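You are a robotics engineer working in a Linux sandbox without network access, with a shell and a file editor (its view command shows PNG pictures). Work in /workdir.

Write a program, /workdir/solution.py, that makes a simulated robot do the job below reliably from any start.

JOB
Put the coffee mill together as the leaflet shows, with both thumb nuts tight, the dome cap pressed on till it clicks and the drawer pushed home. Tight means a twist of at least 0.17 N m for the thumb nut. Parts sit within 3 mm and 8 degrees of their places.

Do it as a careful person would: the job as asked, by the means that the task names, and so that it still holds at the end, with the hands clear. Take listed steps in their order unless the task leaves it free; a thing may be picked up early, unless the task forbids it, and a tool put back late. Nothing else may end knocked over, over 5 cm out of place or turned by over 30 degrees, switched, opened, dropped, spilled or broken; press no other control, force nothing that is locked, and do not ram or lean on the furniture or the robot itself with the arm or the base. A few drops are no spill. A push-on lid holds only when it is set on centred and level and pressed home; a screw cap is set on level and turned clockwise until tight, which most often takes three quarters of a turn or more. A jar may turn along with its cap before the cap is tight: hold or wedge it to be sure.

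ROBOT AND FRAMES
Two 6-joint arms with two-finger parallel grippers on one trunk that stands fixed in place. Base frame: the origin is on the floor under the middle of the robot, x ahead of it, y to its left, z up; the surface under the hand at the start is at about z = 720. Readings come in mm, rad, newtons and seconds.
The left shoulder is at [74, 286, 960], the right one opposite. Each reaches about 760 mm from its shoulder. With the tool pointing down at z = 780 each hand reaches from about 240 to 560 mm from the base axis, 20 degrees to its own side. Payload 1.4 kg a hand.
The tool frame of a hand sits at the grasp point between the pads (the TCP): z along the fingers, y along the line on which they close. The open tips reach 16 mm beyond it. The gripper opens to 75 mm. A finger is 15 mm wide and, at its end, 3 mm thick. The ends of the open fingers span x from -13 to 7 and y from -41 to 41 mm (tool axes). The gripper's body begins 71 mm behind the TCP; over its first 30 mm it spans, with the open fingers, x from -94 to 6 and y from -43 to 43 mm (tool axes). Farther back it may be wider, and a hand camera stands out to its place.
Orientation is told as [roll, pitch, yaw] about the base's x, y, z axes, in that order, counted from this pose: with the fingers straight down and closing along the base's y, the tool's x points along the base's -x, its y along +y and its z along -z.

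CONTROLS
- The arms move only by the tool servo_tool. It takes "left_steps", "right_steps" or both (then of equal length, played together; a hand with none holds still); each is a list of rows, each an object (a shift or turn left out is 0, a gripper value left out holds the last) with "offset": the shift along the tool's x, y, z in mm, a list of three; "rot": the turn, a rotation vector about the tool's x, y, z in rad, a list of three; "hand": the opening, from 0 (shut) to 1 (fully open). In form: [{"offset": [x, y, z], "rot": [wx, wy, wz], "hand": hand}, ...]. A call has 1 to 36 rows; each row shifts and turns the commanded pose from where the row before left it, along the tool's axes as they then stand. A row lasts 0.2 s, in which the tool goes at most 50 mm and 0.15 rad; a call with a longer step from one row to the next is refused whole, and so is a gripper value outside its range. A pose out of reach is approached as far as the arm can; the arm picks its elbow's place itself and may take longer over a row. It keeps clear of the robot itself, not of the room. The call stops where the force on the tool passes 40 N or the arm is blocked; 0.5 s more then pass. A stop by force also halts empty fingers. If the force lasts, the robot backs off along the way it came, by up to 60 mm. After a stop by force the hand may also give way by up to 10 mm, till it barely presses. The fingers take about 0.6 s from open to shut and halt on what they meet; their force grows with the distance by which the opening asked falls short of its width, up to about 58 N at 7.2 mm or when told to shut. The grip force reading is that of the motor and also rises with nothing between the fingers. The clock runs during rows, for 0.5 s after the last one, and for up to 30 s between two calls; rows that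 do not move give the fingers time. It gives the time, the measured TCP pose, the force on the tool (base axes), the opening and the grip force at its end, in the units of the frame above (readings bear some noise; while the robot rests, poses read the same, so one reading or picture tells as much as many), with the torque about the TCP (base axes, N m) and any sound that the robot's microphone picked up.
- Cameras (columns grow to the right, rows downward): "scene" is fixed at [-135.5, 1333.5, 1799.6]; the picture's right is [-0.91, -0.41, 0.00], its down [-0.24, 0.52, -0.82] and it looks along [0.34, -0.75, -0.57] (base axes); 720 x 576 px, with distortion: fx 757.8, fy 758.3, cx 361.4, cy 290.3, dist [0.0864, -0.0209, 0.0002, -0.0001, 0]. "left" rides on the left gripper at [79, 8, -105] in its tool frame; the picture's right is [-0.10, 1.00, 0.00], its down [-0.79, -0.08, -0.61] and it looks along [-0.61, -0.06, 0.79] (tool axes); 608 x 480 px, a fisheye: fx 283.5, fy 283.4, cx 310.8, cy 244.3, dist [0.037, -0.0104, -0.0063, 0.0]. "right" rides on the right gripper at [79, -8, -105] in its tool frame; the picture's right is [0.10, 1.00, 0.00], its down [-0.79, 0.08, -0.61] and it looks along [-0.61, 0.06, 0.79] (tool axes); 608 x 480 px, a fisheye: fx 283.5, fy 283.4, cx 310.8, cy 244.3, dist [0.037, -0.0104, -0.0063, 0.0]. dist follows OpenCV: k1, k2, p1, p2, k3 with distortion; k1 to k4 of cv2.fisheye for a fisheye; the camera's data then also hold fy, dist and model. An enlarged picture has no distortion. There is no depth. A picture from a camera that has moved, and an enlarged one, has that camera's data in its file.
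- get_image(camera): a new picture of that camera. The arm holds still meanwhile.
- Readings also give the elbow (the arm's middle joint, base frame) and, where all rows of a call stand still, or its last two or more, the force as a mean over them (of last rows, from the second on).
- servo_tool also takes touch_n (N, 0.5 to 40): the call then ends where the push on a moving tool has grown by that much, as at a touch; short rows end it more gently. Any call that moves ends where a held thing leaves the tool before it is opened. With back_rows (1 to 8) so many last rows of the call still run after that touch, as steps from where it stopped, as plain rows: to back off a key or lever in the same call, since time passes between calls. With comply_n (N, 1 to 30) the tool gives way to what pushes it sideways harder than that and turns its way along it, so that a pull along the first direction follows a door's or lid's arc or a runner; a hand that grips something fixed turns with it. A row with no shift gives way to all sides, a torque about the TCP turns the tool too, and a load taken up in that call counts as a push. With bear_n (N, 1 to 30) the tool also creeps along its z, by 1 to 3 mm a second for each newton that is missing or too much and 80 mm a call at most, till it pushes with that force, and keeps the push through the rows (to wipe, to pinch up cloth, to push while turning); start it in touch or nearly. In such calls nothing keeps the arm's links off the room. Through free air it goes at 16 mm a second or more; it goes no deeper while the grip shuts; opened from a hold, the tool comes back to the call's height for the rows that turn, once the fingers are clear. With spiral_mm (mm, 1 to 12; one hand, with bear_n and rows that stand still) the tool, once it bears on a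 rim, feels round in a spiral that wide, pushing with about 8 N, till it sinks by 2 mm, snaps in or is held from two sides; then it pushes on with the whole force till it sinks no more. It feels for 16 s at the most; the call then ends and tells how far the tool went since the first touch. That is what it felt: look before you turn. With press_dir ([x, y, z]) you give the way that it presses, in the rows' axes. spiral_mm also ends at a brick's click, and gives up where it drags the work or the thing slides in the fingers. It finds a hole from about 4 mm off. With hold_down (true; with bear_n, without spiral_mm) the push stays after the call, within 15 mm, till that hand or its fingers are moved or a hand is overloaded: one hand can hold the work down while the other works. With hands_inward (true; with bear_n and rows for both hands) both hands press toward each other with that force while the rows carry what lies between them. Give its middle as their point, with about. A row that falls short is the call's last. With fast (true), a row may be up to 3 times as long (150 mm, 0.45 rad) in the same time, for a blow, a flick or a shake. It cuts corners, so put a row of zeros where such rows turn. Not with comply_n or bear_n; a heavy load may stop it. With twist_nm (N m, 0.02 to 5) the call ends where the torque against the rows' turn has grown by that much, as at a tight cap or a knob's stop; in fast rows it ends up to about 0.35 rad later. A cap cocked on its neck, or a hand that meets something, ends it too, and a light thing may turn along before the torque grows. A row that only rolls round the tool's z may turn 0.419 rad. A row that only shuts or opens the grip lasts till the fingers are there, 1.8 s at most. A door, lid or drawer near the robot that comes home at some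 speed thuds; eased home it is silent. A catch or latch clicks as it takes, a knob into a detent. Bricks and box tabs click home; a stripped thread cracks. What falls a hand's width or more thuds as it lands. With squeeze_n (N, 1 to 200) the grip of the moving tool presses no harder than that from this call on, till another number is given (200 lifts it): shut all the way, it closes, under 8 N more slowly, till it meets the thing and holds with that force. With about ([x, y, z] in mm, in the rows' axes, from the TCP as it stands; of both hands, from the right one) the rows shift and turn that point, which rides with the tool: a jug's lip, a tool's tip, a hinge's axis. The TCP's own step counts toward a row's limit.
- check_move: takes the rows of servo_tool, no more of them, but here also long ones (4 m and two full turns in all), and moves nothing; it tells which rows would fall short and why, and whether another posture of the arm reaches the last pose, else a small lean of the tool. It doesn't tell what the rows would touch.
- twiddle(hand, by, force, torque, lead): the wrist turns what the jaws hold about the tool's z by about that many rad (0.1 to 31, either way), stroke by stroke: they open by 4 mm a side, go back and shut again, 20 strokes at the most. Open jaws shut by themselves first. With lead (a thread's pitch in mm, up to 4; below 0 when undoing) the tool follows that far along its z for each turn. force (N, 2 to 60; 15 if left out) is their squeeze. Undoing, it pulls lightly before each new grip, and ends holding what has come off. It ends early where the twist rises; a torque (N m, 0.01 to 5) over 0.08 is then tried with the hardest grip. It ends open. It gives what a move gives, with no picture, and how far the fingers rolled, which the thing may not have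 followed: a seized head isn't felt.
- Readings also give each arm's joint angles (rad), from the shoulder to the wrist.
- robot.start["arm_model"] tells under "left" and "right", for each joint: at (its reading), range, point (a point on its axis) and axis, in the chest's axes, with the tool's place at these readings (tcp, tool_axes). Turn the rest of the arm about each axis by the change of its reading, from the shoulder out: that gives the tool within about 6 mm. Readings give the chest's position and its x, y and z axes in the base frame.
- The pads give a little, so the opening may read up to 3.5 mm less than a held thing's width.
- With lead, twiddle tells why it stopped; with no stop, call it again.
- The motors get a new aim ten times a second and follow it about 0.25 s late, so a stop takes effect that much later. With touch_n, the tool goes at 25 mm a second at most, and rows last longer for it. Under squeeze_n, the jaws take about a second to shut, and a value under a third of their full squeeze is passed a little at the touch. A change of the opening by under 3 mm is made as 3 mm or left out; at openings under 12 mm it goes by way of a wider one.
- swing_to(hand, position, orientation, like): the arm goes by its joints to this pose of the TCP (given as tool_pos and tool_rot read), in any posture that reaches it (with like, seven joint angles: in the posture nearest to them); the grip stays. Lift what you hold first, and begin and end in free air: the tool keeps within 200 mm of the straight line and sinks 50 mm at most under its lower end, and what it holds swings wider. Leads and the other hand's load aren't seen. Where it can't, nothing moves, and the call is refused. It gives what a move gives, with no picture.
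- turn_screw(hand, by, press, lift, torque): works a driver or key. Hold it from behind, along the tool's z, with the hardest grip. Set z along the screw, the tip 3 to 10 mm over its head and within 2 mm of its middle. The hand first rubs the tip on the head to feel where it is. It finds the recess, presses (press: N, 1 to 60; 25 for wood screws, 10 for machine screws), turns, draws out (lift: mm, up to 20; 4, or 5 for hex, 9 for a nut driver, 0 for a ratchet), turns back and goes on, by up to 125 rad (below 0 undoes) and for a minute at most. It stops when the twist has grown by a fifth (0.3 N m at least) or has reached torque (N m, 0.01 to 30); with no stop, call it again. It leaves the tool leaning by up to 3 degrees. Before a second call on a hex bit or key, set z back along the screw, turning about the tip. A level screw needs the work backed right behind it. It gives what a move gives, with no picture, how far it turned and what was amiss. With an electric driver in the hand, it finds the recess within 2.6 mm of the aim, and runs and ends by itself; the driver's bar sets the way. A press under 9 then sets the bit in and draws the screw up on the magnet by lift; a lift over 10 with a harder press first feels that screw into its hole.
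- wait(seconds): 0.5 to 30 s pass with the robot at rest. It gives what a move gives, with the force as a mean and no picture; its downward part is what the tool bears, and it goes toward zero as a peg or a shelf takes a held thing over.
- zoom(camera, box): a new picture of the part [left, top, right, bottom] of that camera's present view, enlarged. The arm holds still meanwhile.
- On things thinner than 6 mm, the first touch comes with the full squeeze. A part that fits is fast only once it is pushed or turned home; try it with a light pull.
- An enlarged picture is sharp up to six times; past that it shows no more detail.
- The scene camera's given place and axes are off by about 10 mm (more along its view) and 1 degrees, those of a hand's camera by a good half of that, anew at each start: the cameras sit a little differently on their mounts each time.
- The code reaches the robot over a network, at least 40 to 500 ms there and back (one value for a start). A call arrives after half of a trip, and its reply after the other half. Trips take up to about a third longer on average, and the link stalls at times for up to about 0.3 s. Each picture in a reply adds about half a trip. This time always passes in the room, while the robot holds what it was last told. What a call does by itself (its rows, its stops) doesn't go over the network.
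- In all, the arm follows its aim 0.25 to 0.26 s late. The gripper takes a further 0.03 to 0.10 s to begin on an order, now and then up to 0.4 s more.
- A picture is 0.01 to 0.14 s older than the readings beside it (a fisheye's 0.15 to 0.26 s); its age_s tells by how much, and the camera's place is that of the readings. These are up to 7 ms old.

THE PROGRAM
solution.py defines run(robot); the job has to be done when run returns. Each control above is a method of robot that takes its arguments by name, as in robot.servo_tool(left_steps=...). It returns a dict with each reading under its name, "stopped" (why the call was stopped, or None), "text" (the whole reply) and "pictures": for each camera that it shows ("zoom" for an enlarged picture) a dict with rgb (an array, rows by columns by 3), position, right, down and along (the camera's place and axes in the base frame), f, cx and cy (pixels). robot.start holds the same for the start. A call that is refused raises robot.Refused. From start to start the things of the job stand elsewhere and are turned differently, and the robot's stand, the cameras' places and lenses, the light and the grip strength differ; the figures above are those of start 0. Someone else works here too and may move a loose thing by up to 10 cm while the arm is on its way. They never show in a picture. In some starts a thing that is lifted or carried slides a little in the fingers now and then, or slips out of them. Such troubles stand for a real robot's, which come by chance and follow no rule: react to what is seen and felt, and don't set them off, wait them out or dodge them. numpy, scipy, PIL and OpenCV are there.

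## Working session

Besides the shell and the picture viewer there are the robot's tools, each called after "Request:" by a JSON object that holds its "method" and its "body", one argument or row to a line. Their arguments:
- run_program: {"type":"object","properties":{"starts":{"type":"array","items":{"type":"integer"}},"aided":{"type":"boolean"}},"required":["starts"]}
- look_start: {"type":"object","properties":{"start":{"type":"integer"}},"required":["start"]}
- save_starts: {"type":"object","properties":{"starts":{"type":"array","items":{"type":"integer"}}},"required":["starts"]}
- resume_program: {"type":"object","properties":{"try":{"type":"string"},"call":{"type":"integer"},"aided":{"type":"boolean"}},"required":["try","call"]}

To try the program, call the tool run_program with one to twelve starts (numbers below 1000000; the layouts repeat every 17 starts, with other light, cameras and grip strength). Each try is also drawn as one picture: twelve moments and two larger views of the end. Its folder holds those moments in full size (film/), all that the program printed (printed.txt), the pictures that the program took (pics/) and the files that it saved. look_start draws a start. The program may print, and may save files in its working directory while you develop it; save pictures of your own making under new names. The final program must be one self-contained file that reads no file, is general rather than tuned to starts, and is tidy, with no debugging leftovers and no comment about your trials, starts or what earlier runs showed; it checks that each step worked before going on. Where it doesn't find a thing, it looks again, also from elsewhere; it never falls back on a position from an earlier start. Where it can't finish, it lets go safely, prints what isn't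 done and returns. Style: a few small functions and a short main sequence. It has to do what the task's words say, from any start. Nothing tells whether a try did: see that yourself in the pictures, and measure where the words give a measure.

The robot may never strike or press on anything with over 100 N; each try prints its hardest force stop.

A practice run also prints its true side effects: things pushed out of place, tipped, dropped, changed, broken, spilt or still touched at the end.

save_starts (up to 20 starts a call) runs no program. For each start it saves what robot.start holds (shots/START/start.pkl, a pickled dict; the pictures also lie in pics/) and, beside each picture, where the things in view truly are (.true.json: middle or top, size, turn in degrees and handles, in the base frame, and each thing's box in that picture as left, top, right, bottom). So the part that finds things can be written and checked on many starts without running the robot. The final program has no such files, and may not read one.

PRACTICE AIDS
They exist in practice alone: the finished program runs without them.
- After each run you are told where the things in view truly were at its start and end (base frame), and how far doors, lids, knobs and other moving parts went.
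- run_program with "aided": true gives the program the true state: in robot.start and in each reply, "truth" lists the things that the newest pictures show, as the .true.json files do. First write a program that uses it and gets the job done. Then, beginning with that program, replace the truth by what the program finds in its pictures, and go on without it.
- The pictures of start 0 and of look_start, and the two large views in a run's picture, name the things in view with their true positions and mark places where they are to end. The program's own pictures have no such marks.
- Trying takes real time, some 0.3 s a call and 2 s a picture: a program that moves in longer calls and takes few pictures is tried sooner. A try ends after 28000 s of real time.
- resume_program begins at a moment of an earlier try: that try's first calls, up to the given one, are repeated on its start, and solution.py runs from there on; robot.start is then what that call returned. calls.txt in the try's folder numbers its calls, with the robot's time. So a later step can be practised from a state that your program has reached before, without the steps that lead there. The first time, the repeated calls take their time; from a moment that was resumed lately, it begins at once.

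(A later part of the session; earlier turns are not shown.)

```bash
cd /workdir && ls && ls src tools && wc -l src/* && cat tools/mk.sh
```

```text
old
pics
runs
shots
solution.py
src
start0
tools
v
src:
a_geo.py
b_shapes.py
base.py
c_vision.py
d_arm.py
e_plan.py
f_parts.py
g_work.py
i_hand.py
j_steps.py
v0.py
z_dev.py

tools:
bundle.py
dims.json
dims.py
dims2.json
fing.json
fing.py
gam.py
kin.pkl
kin.py
kin2.py
lay.py
lib.py
mk.sh
mont.py
plan_test.py
sheet.py
  123 src/a_geo.py
   97 src/b_shapes.py
   55 src/base.py
  151 src/c_vision.py
  195 src/d_arm.py
  107 src/e_plan.py
  174 src/f_parts.py
  107 src/g_work.py
  163 src/i_hand.py
  129 src/j_steps.py
  140 src/v0.py
   67 src/z_dev.py
 1508 total
#!/bin/bash
# dev build: all modules + dev hooks + given extra files
cd /workdir; cat src/[a-y]_*.py src/z_dev.py "$@" > solution.py; python -c "import ast;ast.parse(open('solution.py').read())"
```

```bash
cd /workdir && cat src/a_geo.py src/b_shapes.py
```

```text
"""Puts the coffee mill together. Lengths are in mm and angles in rad.

Poses are given in the bench frame: its origin is the middle of the case's top, x points away
from the drawer's opening and z up.
"""
import copy
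from collections import namedtuple

import cv2
import numpy as np
from scipy.optimize import least_squares
from scipy.spatial.transform import Rotation

inv = np.linalg.inv
X, Y, Z = np.eye(3)
DOWN = np.diag([-1., 1., -1.])
RNG = np.random.default_rng(0)


class Trouble(Exception):
    """A step that did not work out."""


class Moved(Trouble):
    """A part that is not where it was thought to be."""

    def __init__(self, part):
        super().__init__(f'the {part.name} is not where it was')
        self.part = part


# ---------------------------------------------------------------- geometry

def length(v):
    return np.linalg.norm(v, axis=-1)


def unit(v):
    return v / (length(v)[..., None] + 1e-12)


def turn(v):
    v = np.asarray(v, float)
    return Rotation.from_rotvec(v.reshape(-1, 3)).as_matrix().reshape(v.shape + (3,))


def pose(p=(0, 0, 0), R=np.eye(3)):
    T = np.zeros(np.broadcast_shapes(np.shape(p)[:-1], np.shape(R)[:-2]) + (4, 4))
    T[..., :3, :3], T[..., :3, 3], T[..., 3, 3] = R, p, 1
    return T


def spin(axis, angle):
    return pose(R=turn(np.multiply.outer(angle, axis)))


def lifted(T, height):
    return pose(np.multiply.outer(height, Z)) @ T


def turned(T, angle, centre):
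    """T turned about the vertical through centre."""
    return pose(centre) @ spin(Z, angle) @ pose(-centre) @ T


def tool(p, yaw=0., tilt=0.):
    """A tool pose whose fingers lean from straight down toward the heading yaw."""
    return pose(p) @ spin(Z, yaw) @ spin(Y, -np.asarray(tilt)) @ pose(R=DOWN)


def apply(T, P):
    return P @ np.swapaxes(T[..., :3, :3], -1, -2) + (T[..., None, :3, 3] if np.ndim(P) > 1 else T[..., :3, 3])


def nudge(T, d):
    return pose(T[:3, 3] + d[:3], turn(d[3:]) @ T[:3, :3])


def diff(T, T0):
    """The shift and rotation vector that nudge T0 to T."""
    return np.r_[T[:3, 3] - T0[:3, 3], Rotation.from_matrix(T[:3, :3] @ T0[:3, :3].T).as_rotvec()]


def lean(T):
    return np.arccos(np.clip(T[..., 2, 2], -1, 1))


def heading(T):
    return np.arctan2(T[..., 1, 0] - T[..., 0, 1], T[..., 0, 0] + T[..., 1, 1])


def circle(count):
    return np.arange(count) * 2 * np.pi / count


# ---------------------------------------------------------------- arm kinematics

SHOULDER, UPPER, FORE, WRIST = 20, 264, 252.3, 74
TCP = pose([-43.5, 0, -166.6], DOWN)
LIMITS = np.array([[-2., 2.], [-1.53, 2.05], [.3, 2.6], [-4.43, -1.37], [-1.4, 1.4], [-2.05, 2.05]])


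def forward(q):
    """The tool pose for joint angles q, from the arm's foot axis at shoulder height."""
    links = [(0 * Z, Z), (SHOULDER * X, Y), (UPPER * Z, Y), (FORE * Z, Y), (-WRIST * Z, X), (0 * Z, Z)]
    T = np.eye(4)
    for k, (link, axis) in enumerate(links):
        T = T @ pose(link) @ spin(axis, q[..., k])
    return T @ TCP


def joints(T):
    """The inverse of forward. The elbow's angle is 0 where T is out of reach."""
    W = T @ inv(TCP)
    x, y, z = np.moveaxis(W[..., :3, 3], -1, 0)
    swivel = np.arctan2(y, x)
    M = spin(Z, -swivel) @ W
    pitch = np.arctan2(M[..., 0, 2], M[..., 2, 2])
    r, z = np.hypot(x, y) - SHOULDER + WRIST * np.sin(pitch), z + WRIST * np.cos(pitch)
    elbow = np.arccos(np.clip((r * r + z * z - UPPER ** 2 - FORE ** 2) / (2 * UPPER * FORE), -1, 1))
    shoulder = np.arctan2(r, z) - np.arctan2(FORE * np.sin(elbow), UPPER + FORE * np.cos(elbow))
    return np.stack([swivel, shoulder, elbow, pitch - shoulder - elbow,
                     np.arcsin(np.clip(-M[..., 1, 2], -1, 1)), np.arctan2(M[..., 1, 0], M[..., 1, 1])], -1)


# ---------------------------------------------------------------- shapes
# A solid is a stack of rings of points, as an array (ring, point, xyz).

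def lathe(profile, at=np.eye(4), sides=32, lobes=0, depth=0.):
    a = circle(sides)
    k = (1 + depth * np.cos(lobes * a)) * (1 + (np.pi / sides) ** 2 / 2)
    return apply(at, np.array([np.c_[r * k * np.cos(a), r * k * np.sin(a), np.full(sides, z)] for r, z in profile]))


def frame(profile, at=(0, 0, 0)):
    return np.array([[(x, y, z), (-x, y, z), (-x, -y, z), (x, -y, z)] for x, y, z in profile], float) + at


def box(x0, x1, y0, y1, z0, z1):
    x, y = (x1 - x0) / 2, (y1 - y0) / 2
    return frame([(0, 0, z0), (x, y, z0), (x, y, z1), (0, 0, z1)], (x0 + x, y0 + y, 0))


def rod(r, z0, z1, at):
    return lathe([(0, z0), (r, z0), (r, z1), (0, z1)], pose(at), 20)


def tube(inner, outer, z0, z1):
    return lathe([(inner, z0), (outer, z0), (outer, z1), (inner, z1), (inner, z0)])


def surface(solids, step):
    """Points all over the solids, about step apart."""
    points = []
    for g in solids:
        h = np.roll(g, -1, 1)
        for a, b, c, d in np.stack([g[:-1], h[:-1], g[1:], h[1:]], 2).reshape(-1, 4, 3):
            s = np.linspace(0, 1, 2 + int(max(length(b - a), length(d - c)) / step))[:, None]
            t = np.linspace(0, 1, 2 + int(max(length(c - a), length(d - b)) / step))[:, None, None]
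            points.append(((1 - t) * (a + s * (b - a)) + t * (c + s * (d - c))).reshape(-1, 3))
    points = np.concatenate(points)
    return points[np.unique(np.round(points / step * 1.3), axis=0, return_index=True)[1]]


class Shape:
    """Triangles that hide things, and points along the edges that may show in a picture."""

    def __init__(self, solids, step, least=25):
        self.solids, self.least = solids, least
        triangles, edges = [], []
        for g in solids:
            h = np.roll(g, -1, 1)
            n = unit(np.cross(h[1:] - g[:-1], g[1:] - h[:-1]))
            triangles += [np.stack([g[:-1], h[:-1], h[1:]], 2), np.stack([g[:-1], h[1:], g[1:]], 2)]
            edges += [np.stack([g[1:-1], h[1:-1], n[:-1], n[1:]], 2), np.stack([g[:-1], g[1:], n, np.roll(n, 1, 1)], 2)]
            if np.allclose(g[0], g[-1]):
                edges.append(np.stack([g[0], h[0], n[-1], n[0]], 1))
        self.triangles = np.concatenate([t.reshape(-1, 3, 3) for t in triangles])
        edges = np.concatenate([e.reshape(-1, 4, 3) for e in edges])
        span = edges[:, 1] - edges[:, 0]
        bent = (length(span) > 1e-6) & ((edges[:, 2] * edges[:, 3]).sum(1) < .9999)
        counts = np.maximum(1, np.round(length(span) / step)).astype(int) * bent
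        i = np.repeat(np.arange(len(edges)), counts)
        along = (np.arange(len(i)) - (np.cumsum(counts) - counts)[i] + .5) / counts[i]
        self.points = edges[i, 0] + along[:, None] * span[i]
        self.tangents, self.normals = unit(span[i]), edges[i, 2:]
        self.weights = np.minimum(1, length(span[i]) / counts[i] / step)
        self.sharp = (self.normals[:, 0] * self.normals[:, 1]).sum(1) < .8

    def hides(self, T, eye, P):
        corners = apply(T, self.triangles) - eye
        corners = corners[np.linalg.det(corners) < -1e-3]
        if not len(corners) or not len(P):
            return np.zeros(len(P), bool)
        mix = inv(corners).transpose(2, 0, 1).reshape(-1, 3).astype(np.float32) @ (P - eye).T.astype(np.float32)
        mix = mix.reshape(3, len(corners), -1)
        return ((mix.min(0) > 0) & (mix.sum(0) > 1 + .6 / length(P - eye))).any(0)


TABLE, BOARD = -85.3, -73.3
BOARD_EDGES = (-145, 75, -355, 355)
STUDS = np.array([[54.15, -54.15, 0.], [-54.15, 54.15, 0.]])
FRONT = spin(Y, -np.pi / 2)
CASE = [frame([(0, 0, -17.6), (67.5, 67.5, -17.6), (67.5, 67.5, 0), (23.1, 23.1, 0), (23.1, 23.1, -17.4), (0, 0, -17.4)]),
        box(-67.25, 67.25, -67.25, 67.25, BOARD, -66.6), box(-52.3, 52.7, -54.3, 54.3, -66.6, -17.6),
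        apply(pose([-52.4, 0, -45.15]) @ FRONT, frame([(21.47, 43.8, 0), (21.45, 43.78, 0), (21.45, 43.78, -.3)])),
        box(-67.8, -67.5, -21.1, 21.1, -15, -2.9), lathe([(3, -17.4), (3, .8), (1.5, 2.3), (0, 2.3)], sides=16),
        *[lathe([(2.85, 0), (2.85, 16.2), (1.85, 17.2), (0, 17.2)], pose(stud), 16) for stud in STUDS]]
BENCH = Shape(CASE + [box(*BOARD_EDGES, TABLE, BOARD)], 4, least=150)


def fingers(gap):
    sections = [(-69, -98, 8, 4.8, 28.5), (-62.6, -77, 8, 4.8, 27.4), (-12.3, -29, 6.7, .6, 7.6),
                (15.2, -5.4, 6.5, 0, 2.8), (16, -4.4, 5.7, .7, .8)]
    g = np.array([[(x1, y1, z), (x0, y1, z), (x0, y0, z), (x1, y0, z)] for z, x0, x1, y0, y1 in sections]) + gap / 2 * Y
    g = np.r_[g[:1] * 0 + g[0].mean(0), g, g[-1:] * 0 + g[-1].mean(0)]
    return [g, (g * [1, -1, 1])[:, ::-1]]


PALM = [box(-98, 8, -45, 45, -100, -69), rod(32, -200, -100, (-43.5, 0, 0))]
```

```bash
cd /workdir && cat src/c_vision.py
```

```text
# ---------------------------------------------------------------- fitting shapes to pictures

FAINT = .065


class View:
    """A picture and the place of the camera that took it."""

    def __init__(self, picture, place):
        self.rgb, self.place, self.cache = picture['rgb'], place, {}
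        self.focus, self.centre = picture['f'], np.array([picture['cx'], picture['cy']])
        self.fisheye = picture['dist'] if picture.get('model') == 'fisheye' else None
        self.size = np.array(self.rgb.shape[1::-1])
        log = np.log(self.rgb.astype(np.float32) + 60)
        self.tones = cv2.GaussianBlur(2 * log - log.mean(2, keepdims=True), (0, 0), .9)

    def moved(self, T):
        view = copy.copy(self)
        view.place = T @ self.place
        return view

    def project(self, P):
        c = (P - self.place[:3, 3]) @ self.place[:3, :3]
        if self.fisheye is None:
            return c[..., :2] / np.maximum(c[..., 2:], 1e-3) * self.focus + self.centre
        a = np.arctan2(length(c[..., :2]), c[..., 2])[..., None]
        a = a * np.polyval([*self.fisheye[::-1], 1], np.minimum(a, 1.4) ** 2)
        return unit(c[..., :2]) * a * self.focus + self.centre

    def holds(self, u, border=3):
        return ((u > border) & (u < self.size - border)).all(-1)

    def contour(self, shape, T, others=()):
        """The shape's edge points that show: their indices, places, pixels and normals in the picture."""
        eye = self.place[:3, 3]
        front = ((apply(inv(T), eye) - shape.points)[:, None] * shape.normals).sum(2) > 0
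        i = np.flatnonzero((front[:, 0] != front[:, 1]) | (shape.sharp & front[:, 0]))
        i = i[self.holds(self.project(apply(T, shape.points[i])))]
        for other, place in [*others, (shape, T)]:
            i = i[~other.hides(place, eye, apply(T, shape.points[i]))]
        P = apply(T, shape.points[i])
        u = self.project(P)
        return i, P, u, unit(self.project(P + .1 * shape.tangents[i] @ T[:3, :3].T) - u)[:, ::-1] * [1, -1]

    def flow(self, P, centre):
        """How the pixels of P move with each shift, and with each turn about centre."""
        moves = [.01 * d + 0 * P for d in np.eye(3)] + [1e-4 * np.cross(d, P - centre) for d in np.eye(3)]
        return (self.project(P + np.array(moves)) - self.project(P)) / np.repeat([.01, 1e-4], 3)[:, None, None]

    def edges_across(self, u, normals, reach):
        """Offsets and strengths of the picture's edges along the normals at u."""
        step = max(1, reach / 12)
        offsets = np.arange(-14, 15) * step
        line = u[:, None] + offsets[:, None] * normals[:, None]
        tones = 0
        for side in (-2, 0, 2):
            q = (line + side * step * normals[:, None, ::-1] * [1, -1]).astype(np.float32)
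            tones = tones + cv2.remap(self.tones, q, None, cv2.INTER_LINEAR, borderMode=cv2.BORDER_REPLICATE) / 3
        slope = length(tones[:, 2:] - tones[:, :-2])
        a, b, c = slope[:, :-2], slope[:, 1:-1], slope[:, 2:]
        peak = np.clip(.5 * (a - c) / np.minimum(a - 2 * b + c, -1e-6), -.5, .5)
        return offsets[2:-2] + step * peak, b * ((b > a) & (b >= c))

    def edge_maps(self, cell):
        """For eight directions, how near each cell of the picture is to an edge of that direction."""
        if not self.cache:
            gx, gy = (cv2.Sobel(self.tones, cv2.CV_32F, k, 1 - k) / 4 for k in (1, 0))
            xx, xy, yy = (gx * gx).sum(2), (gx * gy).sum(2), (gy * gy).sum(2)
            power = xx + yy + 1e-9
            self.cache[0] = [(np.maximum(0, (np.cos(a) * (xx - yy) + 2 * np.sin(a) * xy) / power) ** 3
                              * power / (power + (1.5 * FAINT) ** 2)).astype(np.float32) for a in circle(8)]
        if cell not in self.cache:
            maps = np.array([cv2.GaussianBlur(cv2.dilate(m, np.ones((cell + 1, cell + 1)))[::cell, ::cell], (0, 0), .8)
                             for m in self.cache[0]])
            maps -= .6 * maps.mean(0)
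            maps[:, [0, -1]] = maps[:, :, [0, -1]] = .05
            self.cache[cell] = maps
        return self.cache[cell]


def nearest_edge(offsets, strengths, expected, width):
    merit = strengths ** 3 / (strengths ** 3 + FAINT ** 3) * (1 + .3 * np.log1p(strengths / FAINT))
    merit = merit / (1 + ((offsets - expected[:, None]) / width) ** 2) ** 2
    best = np.arange(len(merit)), merit.argmax(1)
    return offsets[best], merit[best]


def refine(sights, T, sigma, prior=None, reaches=(12, 6, 4)):
    """Pulls T onto the edges in sights, a list of (view, shape, others). Gives T and the share of edges met."""
    prior, stiffness, score = T if prior is None else prior, np.diag(1 / np.square(sigma)), 0
    for reach in reaches:
        rows = []
        for view, shape, others in sights:
            i, P, u, normals = view.contour(shape, T, others)
            if len(i) >= 5:
                rows.append(((view.flow(P, T[:3, 3]) * normals).sum(2).T, shape.weights[i],
                             *view.edges_across(u, normals, reach)))
        if not rows:
            return T, 0
        J, weights, offsets, strengths = map(np.concatenate, zip(*rows))
        d = np.zeros(6)
        for width in reach * np.array([.8, .6, .45, .35, .25]):
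            y, w = nearest_edge(offsets, strengths, J @ d, width)
            w = w * weights / width ** 2
            d = np.linalg.solve(J.T * w @ J + stiffness, J.T * w @ y - stiffness @ diff(T, prior))
        T = nudge(T, d)
        met = nearest_edge(offsets, np.minimum(strengths, 2 * FAINT), J @ d, 2.5)[1] / 1.18
        score = met @ weights / max(weights.sum(), shape.least)
    return T, score


def search(view, shape, guesses, sigma, others, keep, count):
    """The most promising poses round the guesses, each with the guess it came from."""
    outlines = []
    for T in guesses:
        i, P, u, normals = view.contour(shape, T, others)
        if len(i) >= 10:
            total = np.cumsum(shape.weights[i])
            k = np.searchsorted(total, np.linspace(0, total[-1], 122)[1:-1])
            flow = view.flow(P[k], T[:3, 3]) * np.array(sigma)[:, None, None]
            direction = np.round(np.arctan2(normals[k, 1], normals[k, 0]) / np.pi * 8).astype(int) % 8
            outlines.append((T, u[k], flow.astype(np.float32), direction))
    if not outlines:
        return []
    spread = np.median(length(outlines[0][2]), axis=1) + 1e-6
    first = int(np.clip(2 ** np.round(np.log2(spread.max() / 5)), 2, 16))
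    seeds, width, count = [(k, np.zeros(6)) for k in range(len(outlines))], 1, max(300, count // len(outlines))
    for cell in (first, max(2, first // 2), max(2, first // 4)):
        maps, found = view.edge_maps(cell), []
        for k, seed in seeds:
            _, u, flow, direction = outlines[k]
            z = np.r_[[seed], seed + width * RNG.standard_normal((count, 6))].astype(np.float32)
            q = np.clip(((u + np.tensordot(z, flow, 1)) / cell + .5).astype(int), 0, np.array(maps.shape[:0:-1]) - 1)
            merit = maps[direction, q[..., 1], q[..., 0]].mean(1) - .002 * (z * z).sum(1)
            found += [(merit[j], k, z[j]) for j in np.argsort(-merit)[:40]]
        seeds = []
        for _, k, z in sorted(found, key=lambda entry: -entry[0]):
            if len(seeds) < 16 and all(k != k1 or length(np.tensordot(z - z1, outlines[k][2], 1)).mean() > 1.5 * cell
                                       for k1, z1 in seeds):
                seeds.append((k, z))
        width, count = np.minimum(.6, .8 * cell / spread), 250
    return [(nudge(outlines[k][0], z * sigma), outlines[k][0]) for k, z in seeds[:keep]]


def fit(view, shape, guesses, sigma, others=(), keep=4, count=4000):
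    """The pose within about sigma of one of the guesses that matches the view best, and its score."""
    results = [refine([(view, shape, others)], T, sigma, guess)
               for T, guess in search(view, shape, guesses, sigma, others, keep, count)]
    return max(results, key=lambda result: result[1], default=(guesses[0], 0))
```

```bash
cd /workdir && cat src/d_arm.py src/e_plan.py
```

```text
# ---------------------------------------------------------------- the arms

OPEN, FIRM = 75., 200
STIFFNESS = np.array([80, 80, 80, 10, 10, 10]) * 1e3
ERROR_SIZES = np.r_[np.full(6, .04), 300, 300, 10, np.full(3, .01)]


def camera_place(picture):
    return pose(picture['position'], np.c_[picture['right'], picture['down'], picture['along']])


def between(A, B, step, angle=.1):
    """Poses along the straight way from A to B."""
    d = diff(B, A)
    count = int(max(1, np.ceil(length(d[:3]) / step), np.ceil(length(d[3:]) / angle)))
    return np.array([nudge(A, d * k / count) for k in range(1, count + 1)])


def lead(q, force):
    """How far the soft joints have to be commanded beyond q for the tool to exert that force."""
    shifts = forward(q[..., None, :] + 1e-5 * np.eye(6))[..., :3, 3] - forward(q)[..., None, :3, 3]
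    return (shifts * force[..., None, :]).sum(-1) / 1e-5 / STIFFNESS


class Arm:
    """One arm with its camera. It learns its joint offsets, its foot's place and its camera's turn from the bench."""

    def __init__(self, robot, side):
        self.robot, self.side, self.reply = robot, side, dict(robot.start)
        self.sign = 1 if side == 'left' else -1
        self.foot = np.array([60, 300 * self.sign, 960.])
        self.errors = np.r_[np.zeros(6), self.foot - [550, 0, 805], np.zeros(3)]
        self.expected = self.errors.copy()
        picture = robot.start['pictures'][side]
        self.lens = inv(self.raw()) @ camera_place(picture)
        self.fisheye = View(picture, np.eye(4))
        self.sightings, self.aim, self.lost = [], self.raw(), False
        self.force, self.applied = np.zeros(3), np.zeros(3)

    def call(self, name, **arguments):
        reply = getattr(self.robot, name)(**arguments)
        self.reply.update(reply)
        return reply

    def read(self, name):
        return np.array(self.reply[f'{self.side}_{name}'], float)

    def raw(self):
        return pose(self.read('tool_pos'), Rotation.from_euler('xyz', self.read('tool_rot')).as_matrix() @ DOWN)

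    def gap(self):
        return float(self.read('finger_gap'))

    def angles(self):
        return joints(pose(-self.foot) @ self.raw()) + self.errors[:6]

    def forward(self, q):
        return pose(self.errors[6:9]) @ forward(q)

    def joints(self, T):
        return joints(pose(-self.errors[6:9]) @ T)

    def room(self, T):
        """How far each joint is from its limits at T."""
        q = self.joints(T) - self.errors[:6]
        return np.minimum(q - LIMITS[:, 0], LIMITS[:, 1] - q)

    def reaches(self, T):
        return self.room(T).min(-1) > 0

    def pose(self):
        return self.forward(self.angles())

    def camera(self):
        """The camera's place in the tool frame."""
        return pose(R=turn(self.errors[9:])) @ self.lens

    def body(self):
        return Shape(fingers(self.gap()), 50), self.pose()

    def aimed(self):
        """The pose that the arm is commanded to. The soft joints rest some millimetres off it."""
        q = aim = joints(pose(-self.foot) @ self.aim) + self.errors[:6]
        for _ in range(4):
            q = aim - lead(q, self.applied)
        return self.forward(q)

    def play(self, poses, gap=None, **options):
        """Commands the poses, one row each. Gives why it stopped early, if it did."""
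        q = self.joints(np.asarray(poses))
        forces = np.linspace(self.applied, self.force, len(q) + 1)[1:]
        aims = np.r_[[self.aim], pose(self.foot) @ forward(q + lead(q, forces) - self.errors[:6])]
        steps = [diff(step, np.eye(4)) for step in inv(aims[:-1]) @ aims[1:]]
        rows = [{'offset': d[:3].tolist(), 'rot': d[3:].tolist()} for d in steps]
        if gap is not None:
            rows[0]['hand'] = float(np.clip(gap / OPEN, 0, 1))
        for k in range(0, len(rows), 36):
            stopped = self.servo(rows[k:k + 36], **options)
            if stopped:
                return stopped
        self.aim, self.applied = aims[-1], self.force

    def servo(self, rows, **options):
        stopped = self.call('servo_tool', **{self.side + '_steps': rows}, **options)['stopped']
        if stopped:
            self.aim, self.applied, self.lost = self.raw(), np.zeros(3), True
        return stopped

    def go(self, *poses, step=10, gap=None):
        """Commands straight lines through the poses."""
        corners = [self.aimed(), *poses]
        if self.play(np.concatenate([between(A, B, step) for A, B in zip(corners, corners[1:])]), gap):
            raise Trouble('the hand met something')

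    def settle(self, T, within=.8, tries=5):
        """Goes straight to T and takes up what the soft joints leave of the move. Gives whether it got there."""
        if length(diff(T, self.pose())[:3]) > 15:
            self.go(T)
        for k in range(tries + 1):
            error = diff(T, self.pose())
            if length(error[:3] * [1, 1, .6]) < within and length(error[3:]) < .015 * max(1, within):
                return True
            aim = nudge(self.aimed(), error * (1 if length(error[:3]) > 4 else .7))
            if k == tries or length(diff(aim, self.pose())[:3]) > 30:
                return False
            self.go(aim)

    def relax(self):
        self.force = np.zeros(3)
        self.go(self.pose())

    def resync(self):
        """A stop leaves the commanded pose unknown. A swing on the spot, in free air, sets it anew."""
        T = self.aim
        angles = Rotation.from_matrix(T[:3, :3] @ DOWN).as_euler('xyz')
        self.call('swing_to', hand=self.side, position=T[:3, 3].tolist(), orientation=angles.tolist(),
                  like=[*self.read('joint angles').tolist()])
        self.lost = False

    def grip(self, gap, squeeze=FIRM):
        self.servo([{'hand': float(np.clip(gap / OPEN, 0, 1))}], squeeze_n=squeeze)

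    def look(self, centre=None, radius=0):
        """The whole fisheye picture, or an enlarged one of a ball round centre."""
        place = self.pose() @ self.camera()
        if centre is None:
            reply = self.call('get_image', camera=self.side)
        else:
            wide = self.fisheye.moved(place)
            half = max(75, radius * wide.focus / length(centre - place[:3, 3]))
            middle = np.clip(wide.project(centre), half, wide.size - half)
            corners = np.clip([middle - half, middle + half], 0, wide.size)
            reply = self.call('zoom', camera=self.side, box=corners.ravel().astype(int).tolist())
        return View(list(reply['pictures'].values())[0], self.pose() @ self.camera())

    def calibrate_camera(self):
        """Finds how the camera sits on the hand from pictures of the fingers."""
        sights = []
        for gap in (25, OPEN):
            self.grip(gap)
            view = self.look(self.pose()[:3, 3], 62).moved(inv(self.pose()))
            sights.append((view, Shape(fingers(self.gap()), 2), ()))
        sigma = (7, 5, 8, .01, .01, .01)
        starts = [T for view, shape, _ in sights for T, _ in search(view, shape, [np.eye(4)], sigma, (), 4, 20000)]
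        T, score = max((refine(sights, T, sigma, np.eye(4), (18, 12, 6, 4)) for T in starts), key=lambda r: r[1])
        if score > .55:
            self.lens = inv(T) @ self.lens
        return score > .55

    def find_bench(self, covers=()):
        """Looks at the bench and corrects the arm's idea of where it is."""
        view = self.look()
        guesses, sigma = [np.eye(4)], (4, 4, 4, .015, .015, .015)
        if len(self.sightings) < 3:
            sigma = (20, 20, 12, .04, .04, .05)
        if not self.sightings:
            guesses = [pose([x, y, 0]) for x in range(-100, 101, 40) for y in range(-140, 141, 40)]
        T, score = fit(view, BENCH, guesses, sigma, [self.body(), *covers], 6, 6000 * len(guesses[:8]))
        if score > .55:
            self.learn(inv(T) @ view.place)
        return score > .55

    def learn(self, camera):
        self.sightings.append((joints(pose(-self.foot) @ self.raw()), camera))
        q, cameras = map(np.array, zip(*self.sightings))

        def misfits(e):
            D = pose(e[6:9]) @ forward(q + e[:6]) @ pose(R=turn(e[9:])) @ self.lens @ inv(cameras)
            return np.c_[D[:, :3, 3] / 1.2, Rotation.from_matrix(D[:, :3, :3]).as_rotvec() / .005]

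        self.errors = least_squares(lambda e: np.r_[misfits(e).ravel(), (e - self.expected) / ERROR_SIZES],
                                    self.errors, loss='soft_l1', f_scale=2, x_scale=np.minimum(ERROR_SIZES, 10)).x
        return length(misfits(self.errors)[:, :3]) * 1.2


# ---------------------------------------------------------------- planning

CELL, CORNER, CELLS = 2., np.array([-640., -760.]), (500, 760)
MARGINS, CROWDING = (1.5, 4, 8, 14), np.array([np.inf, 2, 1, .4])
SLACK, LOOSE = 12, 6
FINGER_POINTS = surface(fingers(0), 6)
FINGER_POINTS = np.r_[FINGER_POINTS[FINGER_POINTS[:, 2] > -24], surface(fingers(0), 12)]
PALM_POINTS = surface([box(-101, 11, -48, 48, -100, -67), rod(36, -190, -100, (-43.5, 0, 0))], 16)
CAMERA_POINTS = surface([box(-14, 14, -14, 14, -27, 2)], 14)
CASE_POINTS = surface(CASE, 1.5)


def hand_points(gap, camera=None):
    """Points on the hand and its camera, in the tool frame, each with the height it has to keep clear."""
    points = np.r_[FINGER_POINTS + np.outer(np.where(FINGER_POINTS[:, 1] < 0, -gap / 2, gap / 2), Y), PALM_POINTS]
    if camera is not None:
        housing = apply(camera, CAMERA_POINTS)
        points = np.r_[points, housing, np.linspace(housing.mean(0), [0, 0, -140], 10)]
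    return points, .6 + .06 * np.maximum(0, length(points - 16 * Z) - gap / 2 - 15)


def cells(P):
    return tuple(np.moveaxis(np.clip(((P[..., :2] - CORNER) / CELL + .5).astype(int), 0, np.array(CELLS) - 1), -1, 0))


def disc(radius):
    k = np.arange(-int(radius + .5), int(radius + .5) + 1)
    return (np.hypot(k[:, None], k) <= radius + .3).astype(np.uint8)


def cell_places():
    return np.moveaxis(np.indices(CELLS), 0, -1) * CELL + CORNER


def ground(P):
    """The height of the bare bench under P."""
    x0, x1, y0, y1 = BOARD_EDGES
    return np.where((P[..., 0] >= x0) & (P[..., 0] <= x1) & (P[..., 1] >= y0) & (P[..., 1] <= y1), BOARD, TABLE)


class Terrain:
    """The height of everything on the bench, widened by each of the margins."""

    def __init__(self, heights, points):
        self.heights = heights.astype(np.float32)
        np.maximum.at(self.heights, cells(points), points[:, 2])
        self.widened = np.stack([cv2.dilate(self.heights, disc(m / CELL)) for m in MARGINS], -1)

    def crowding(self, T, points, clear):
        """A cost for each pose by how near the points come to anything: infinite where they hit."""
        costs = [np.zeros(0)]
        for some in np.array_split(T, 1 + len(T) // 500):
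            P = apply(some, points)
            near = (self.widened[cells(P)] > (P[..., 2] - clear)[..., None]).any(1)
            costs.append(np.where(near, CROWDING, 0).sum(1))
        return np.concatenate(costs)


def strain(arm, T):
    """A cost for each tool pose by how far it leans and how near the joints are to their limits."""
    room, tilt = arm.room(T), np.pi - lean(T)
    cost = 12 * (np.maximum(0, .4 - room) ** 2).sum(-1) + 3 * np.maximum(0, tilt - .35) ** 2
    return np.where((room.min(-1) > 0) & (tilt < 1.25), cost, np.inf)


def effort(arm, terrain, T, gaps, start):
    """The cost of having the hand at each of the poses T, opened by gaps, when it comes from start."""
    cost, gaps = strain(arm, T) + strain(arm, start), np.broadcast_to(gaps, T.shape[:-2])
    for gap in np.unique(gaps):
        i = np.isfinite(cost) & (gaps == gap)
        cost[i] += terrain.crowding(T[i], *hand_points(gap, arm.camera()))
    return cost


def route(arm, terrain, T, gap, load):
    """A free way to T in three legs of tool poses: up, across and down. The load is points that ride with the tool."""
    points, clear = hand_points(gap, arm.camera())
    points, clear = np.r_[points, load], np.r_[clear, np.zeros(len(load))]
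    start, ways = arm.pose(), []
    for height in range(-60, 221, 20):
        stops = arm.joints(np.array([start, *(drawn_in(arm, lifted(E, max(0, height - E[2, 3]))) for E in (start, T)), T]))
        legs = [arm.forward(np.linspace(a, b, 2 + int(np.abs(b - a) @ [40, 40, 28, 16, 16, 12]))[1:])
                for a, b in zip(stops, stops[1:])]
        cost = np.minimum(terrain.crowding(legs[1], points, clear + 20), 30).sum() + .01 * height
        ways.append((cost, legs))
        if cost < 2.5:
            break
    return min(ways, key=lambda entry: entry[0])[1]


def drawn_in(arm, T):
    """T, moved toward the shoulder as far as it takes to reach it."""
    options = pose(np.outer(np.arange(0, 200, 8), unit((arm.errors[6:9] - T[:3, 3]) * [1, 1, 0]))) @ T
    return options[np.argmax(arm.reaches(options))]


def paced(way, start):
    """Thins a dense way out to rows that speed up and slow down gently."""
    way = np.r_[[start], way]
    steps = np.array([diff(B, A) for A, B in zip(way, way[1:])])
    total = np.r_[0, np.cumsum(np.maximum(length(steps[:, :3]) / 44, length(steps[:, 3:]) / .135) + 1e-6)]
    count = int(total[-1]) + 4
    speeds = np.minimum(1, np.minimum(np.arange(1, count + 1), np.arange(count, 0, -1)) / 3)
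    marks = np.interp(np.cumsum(speeds) / speeds.sum() * total[-1], total, np.arange(len(way)))
    return [nudge(way[k], steps[k] * (mark - k)) for mark, k in zip(marks, np.minimum(marks.astype(int), len(steps) - 1))]
```

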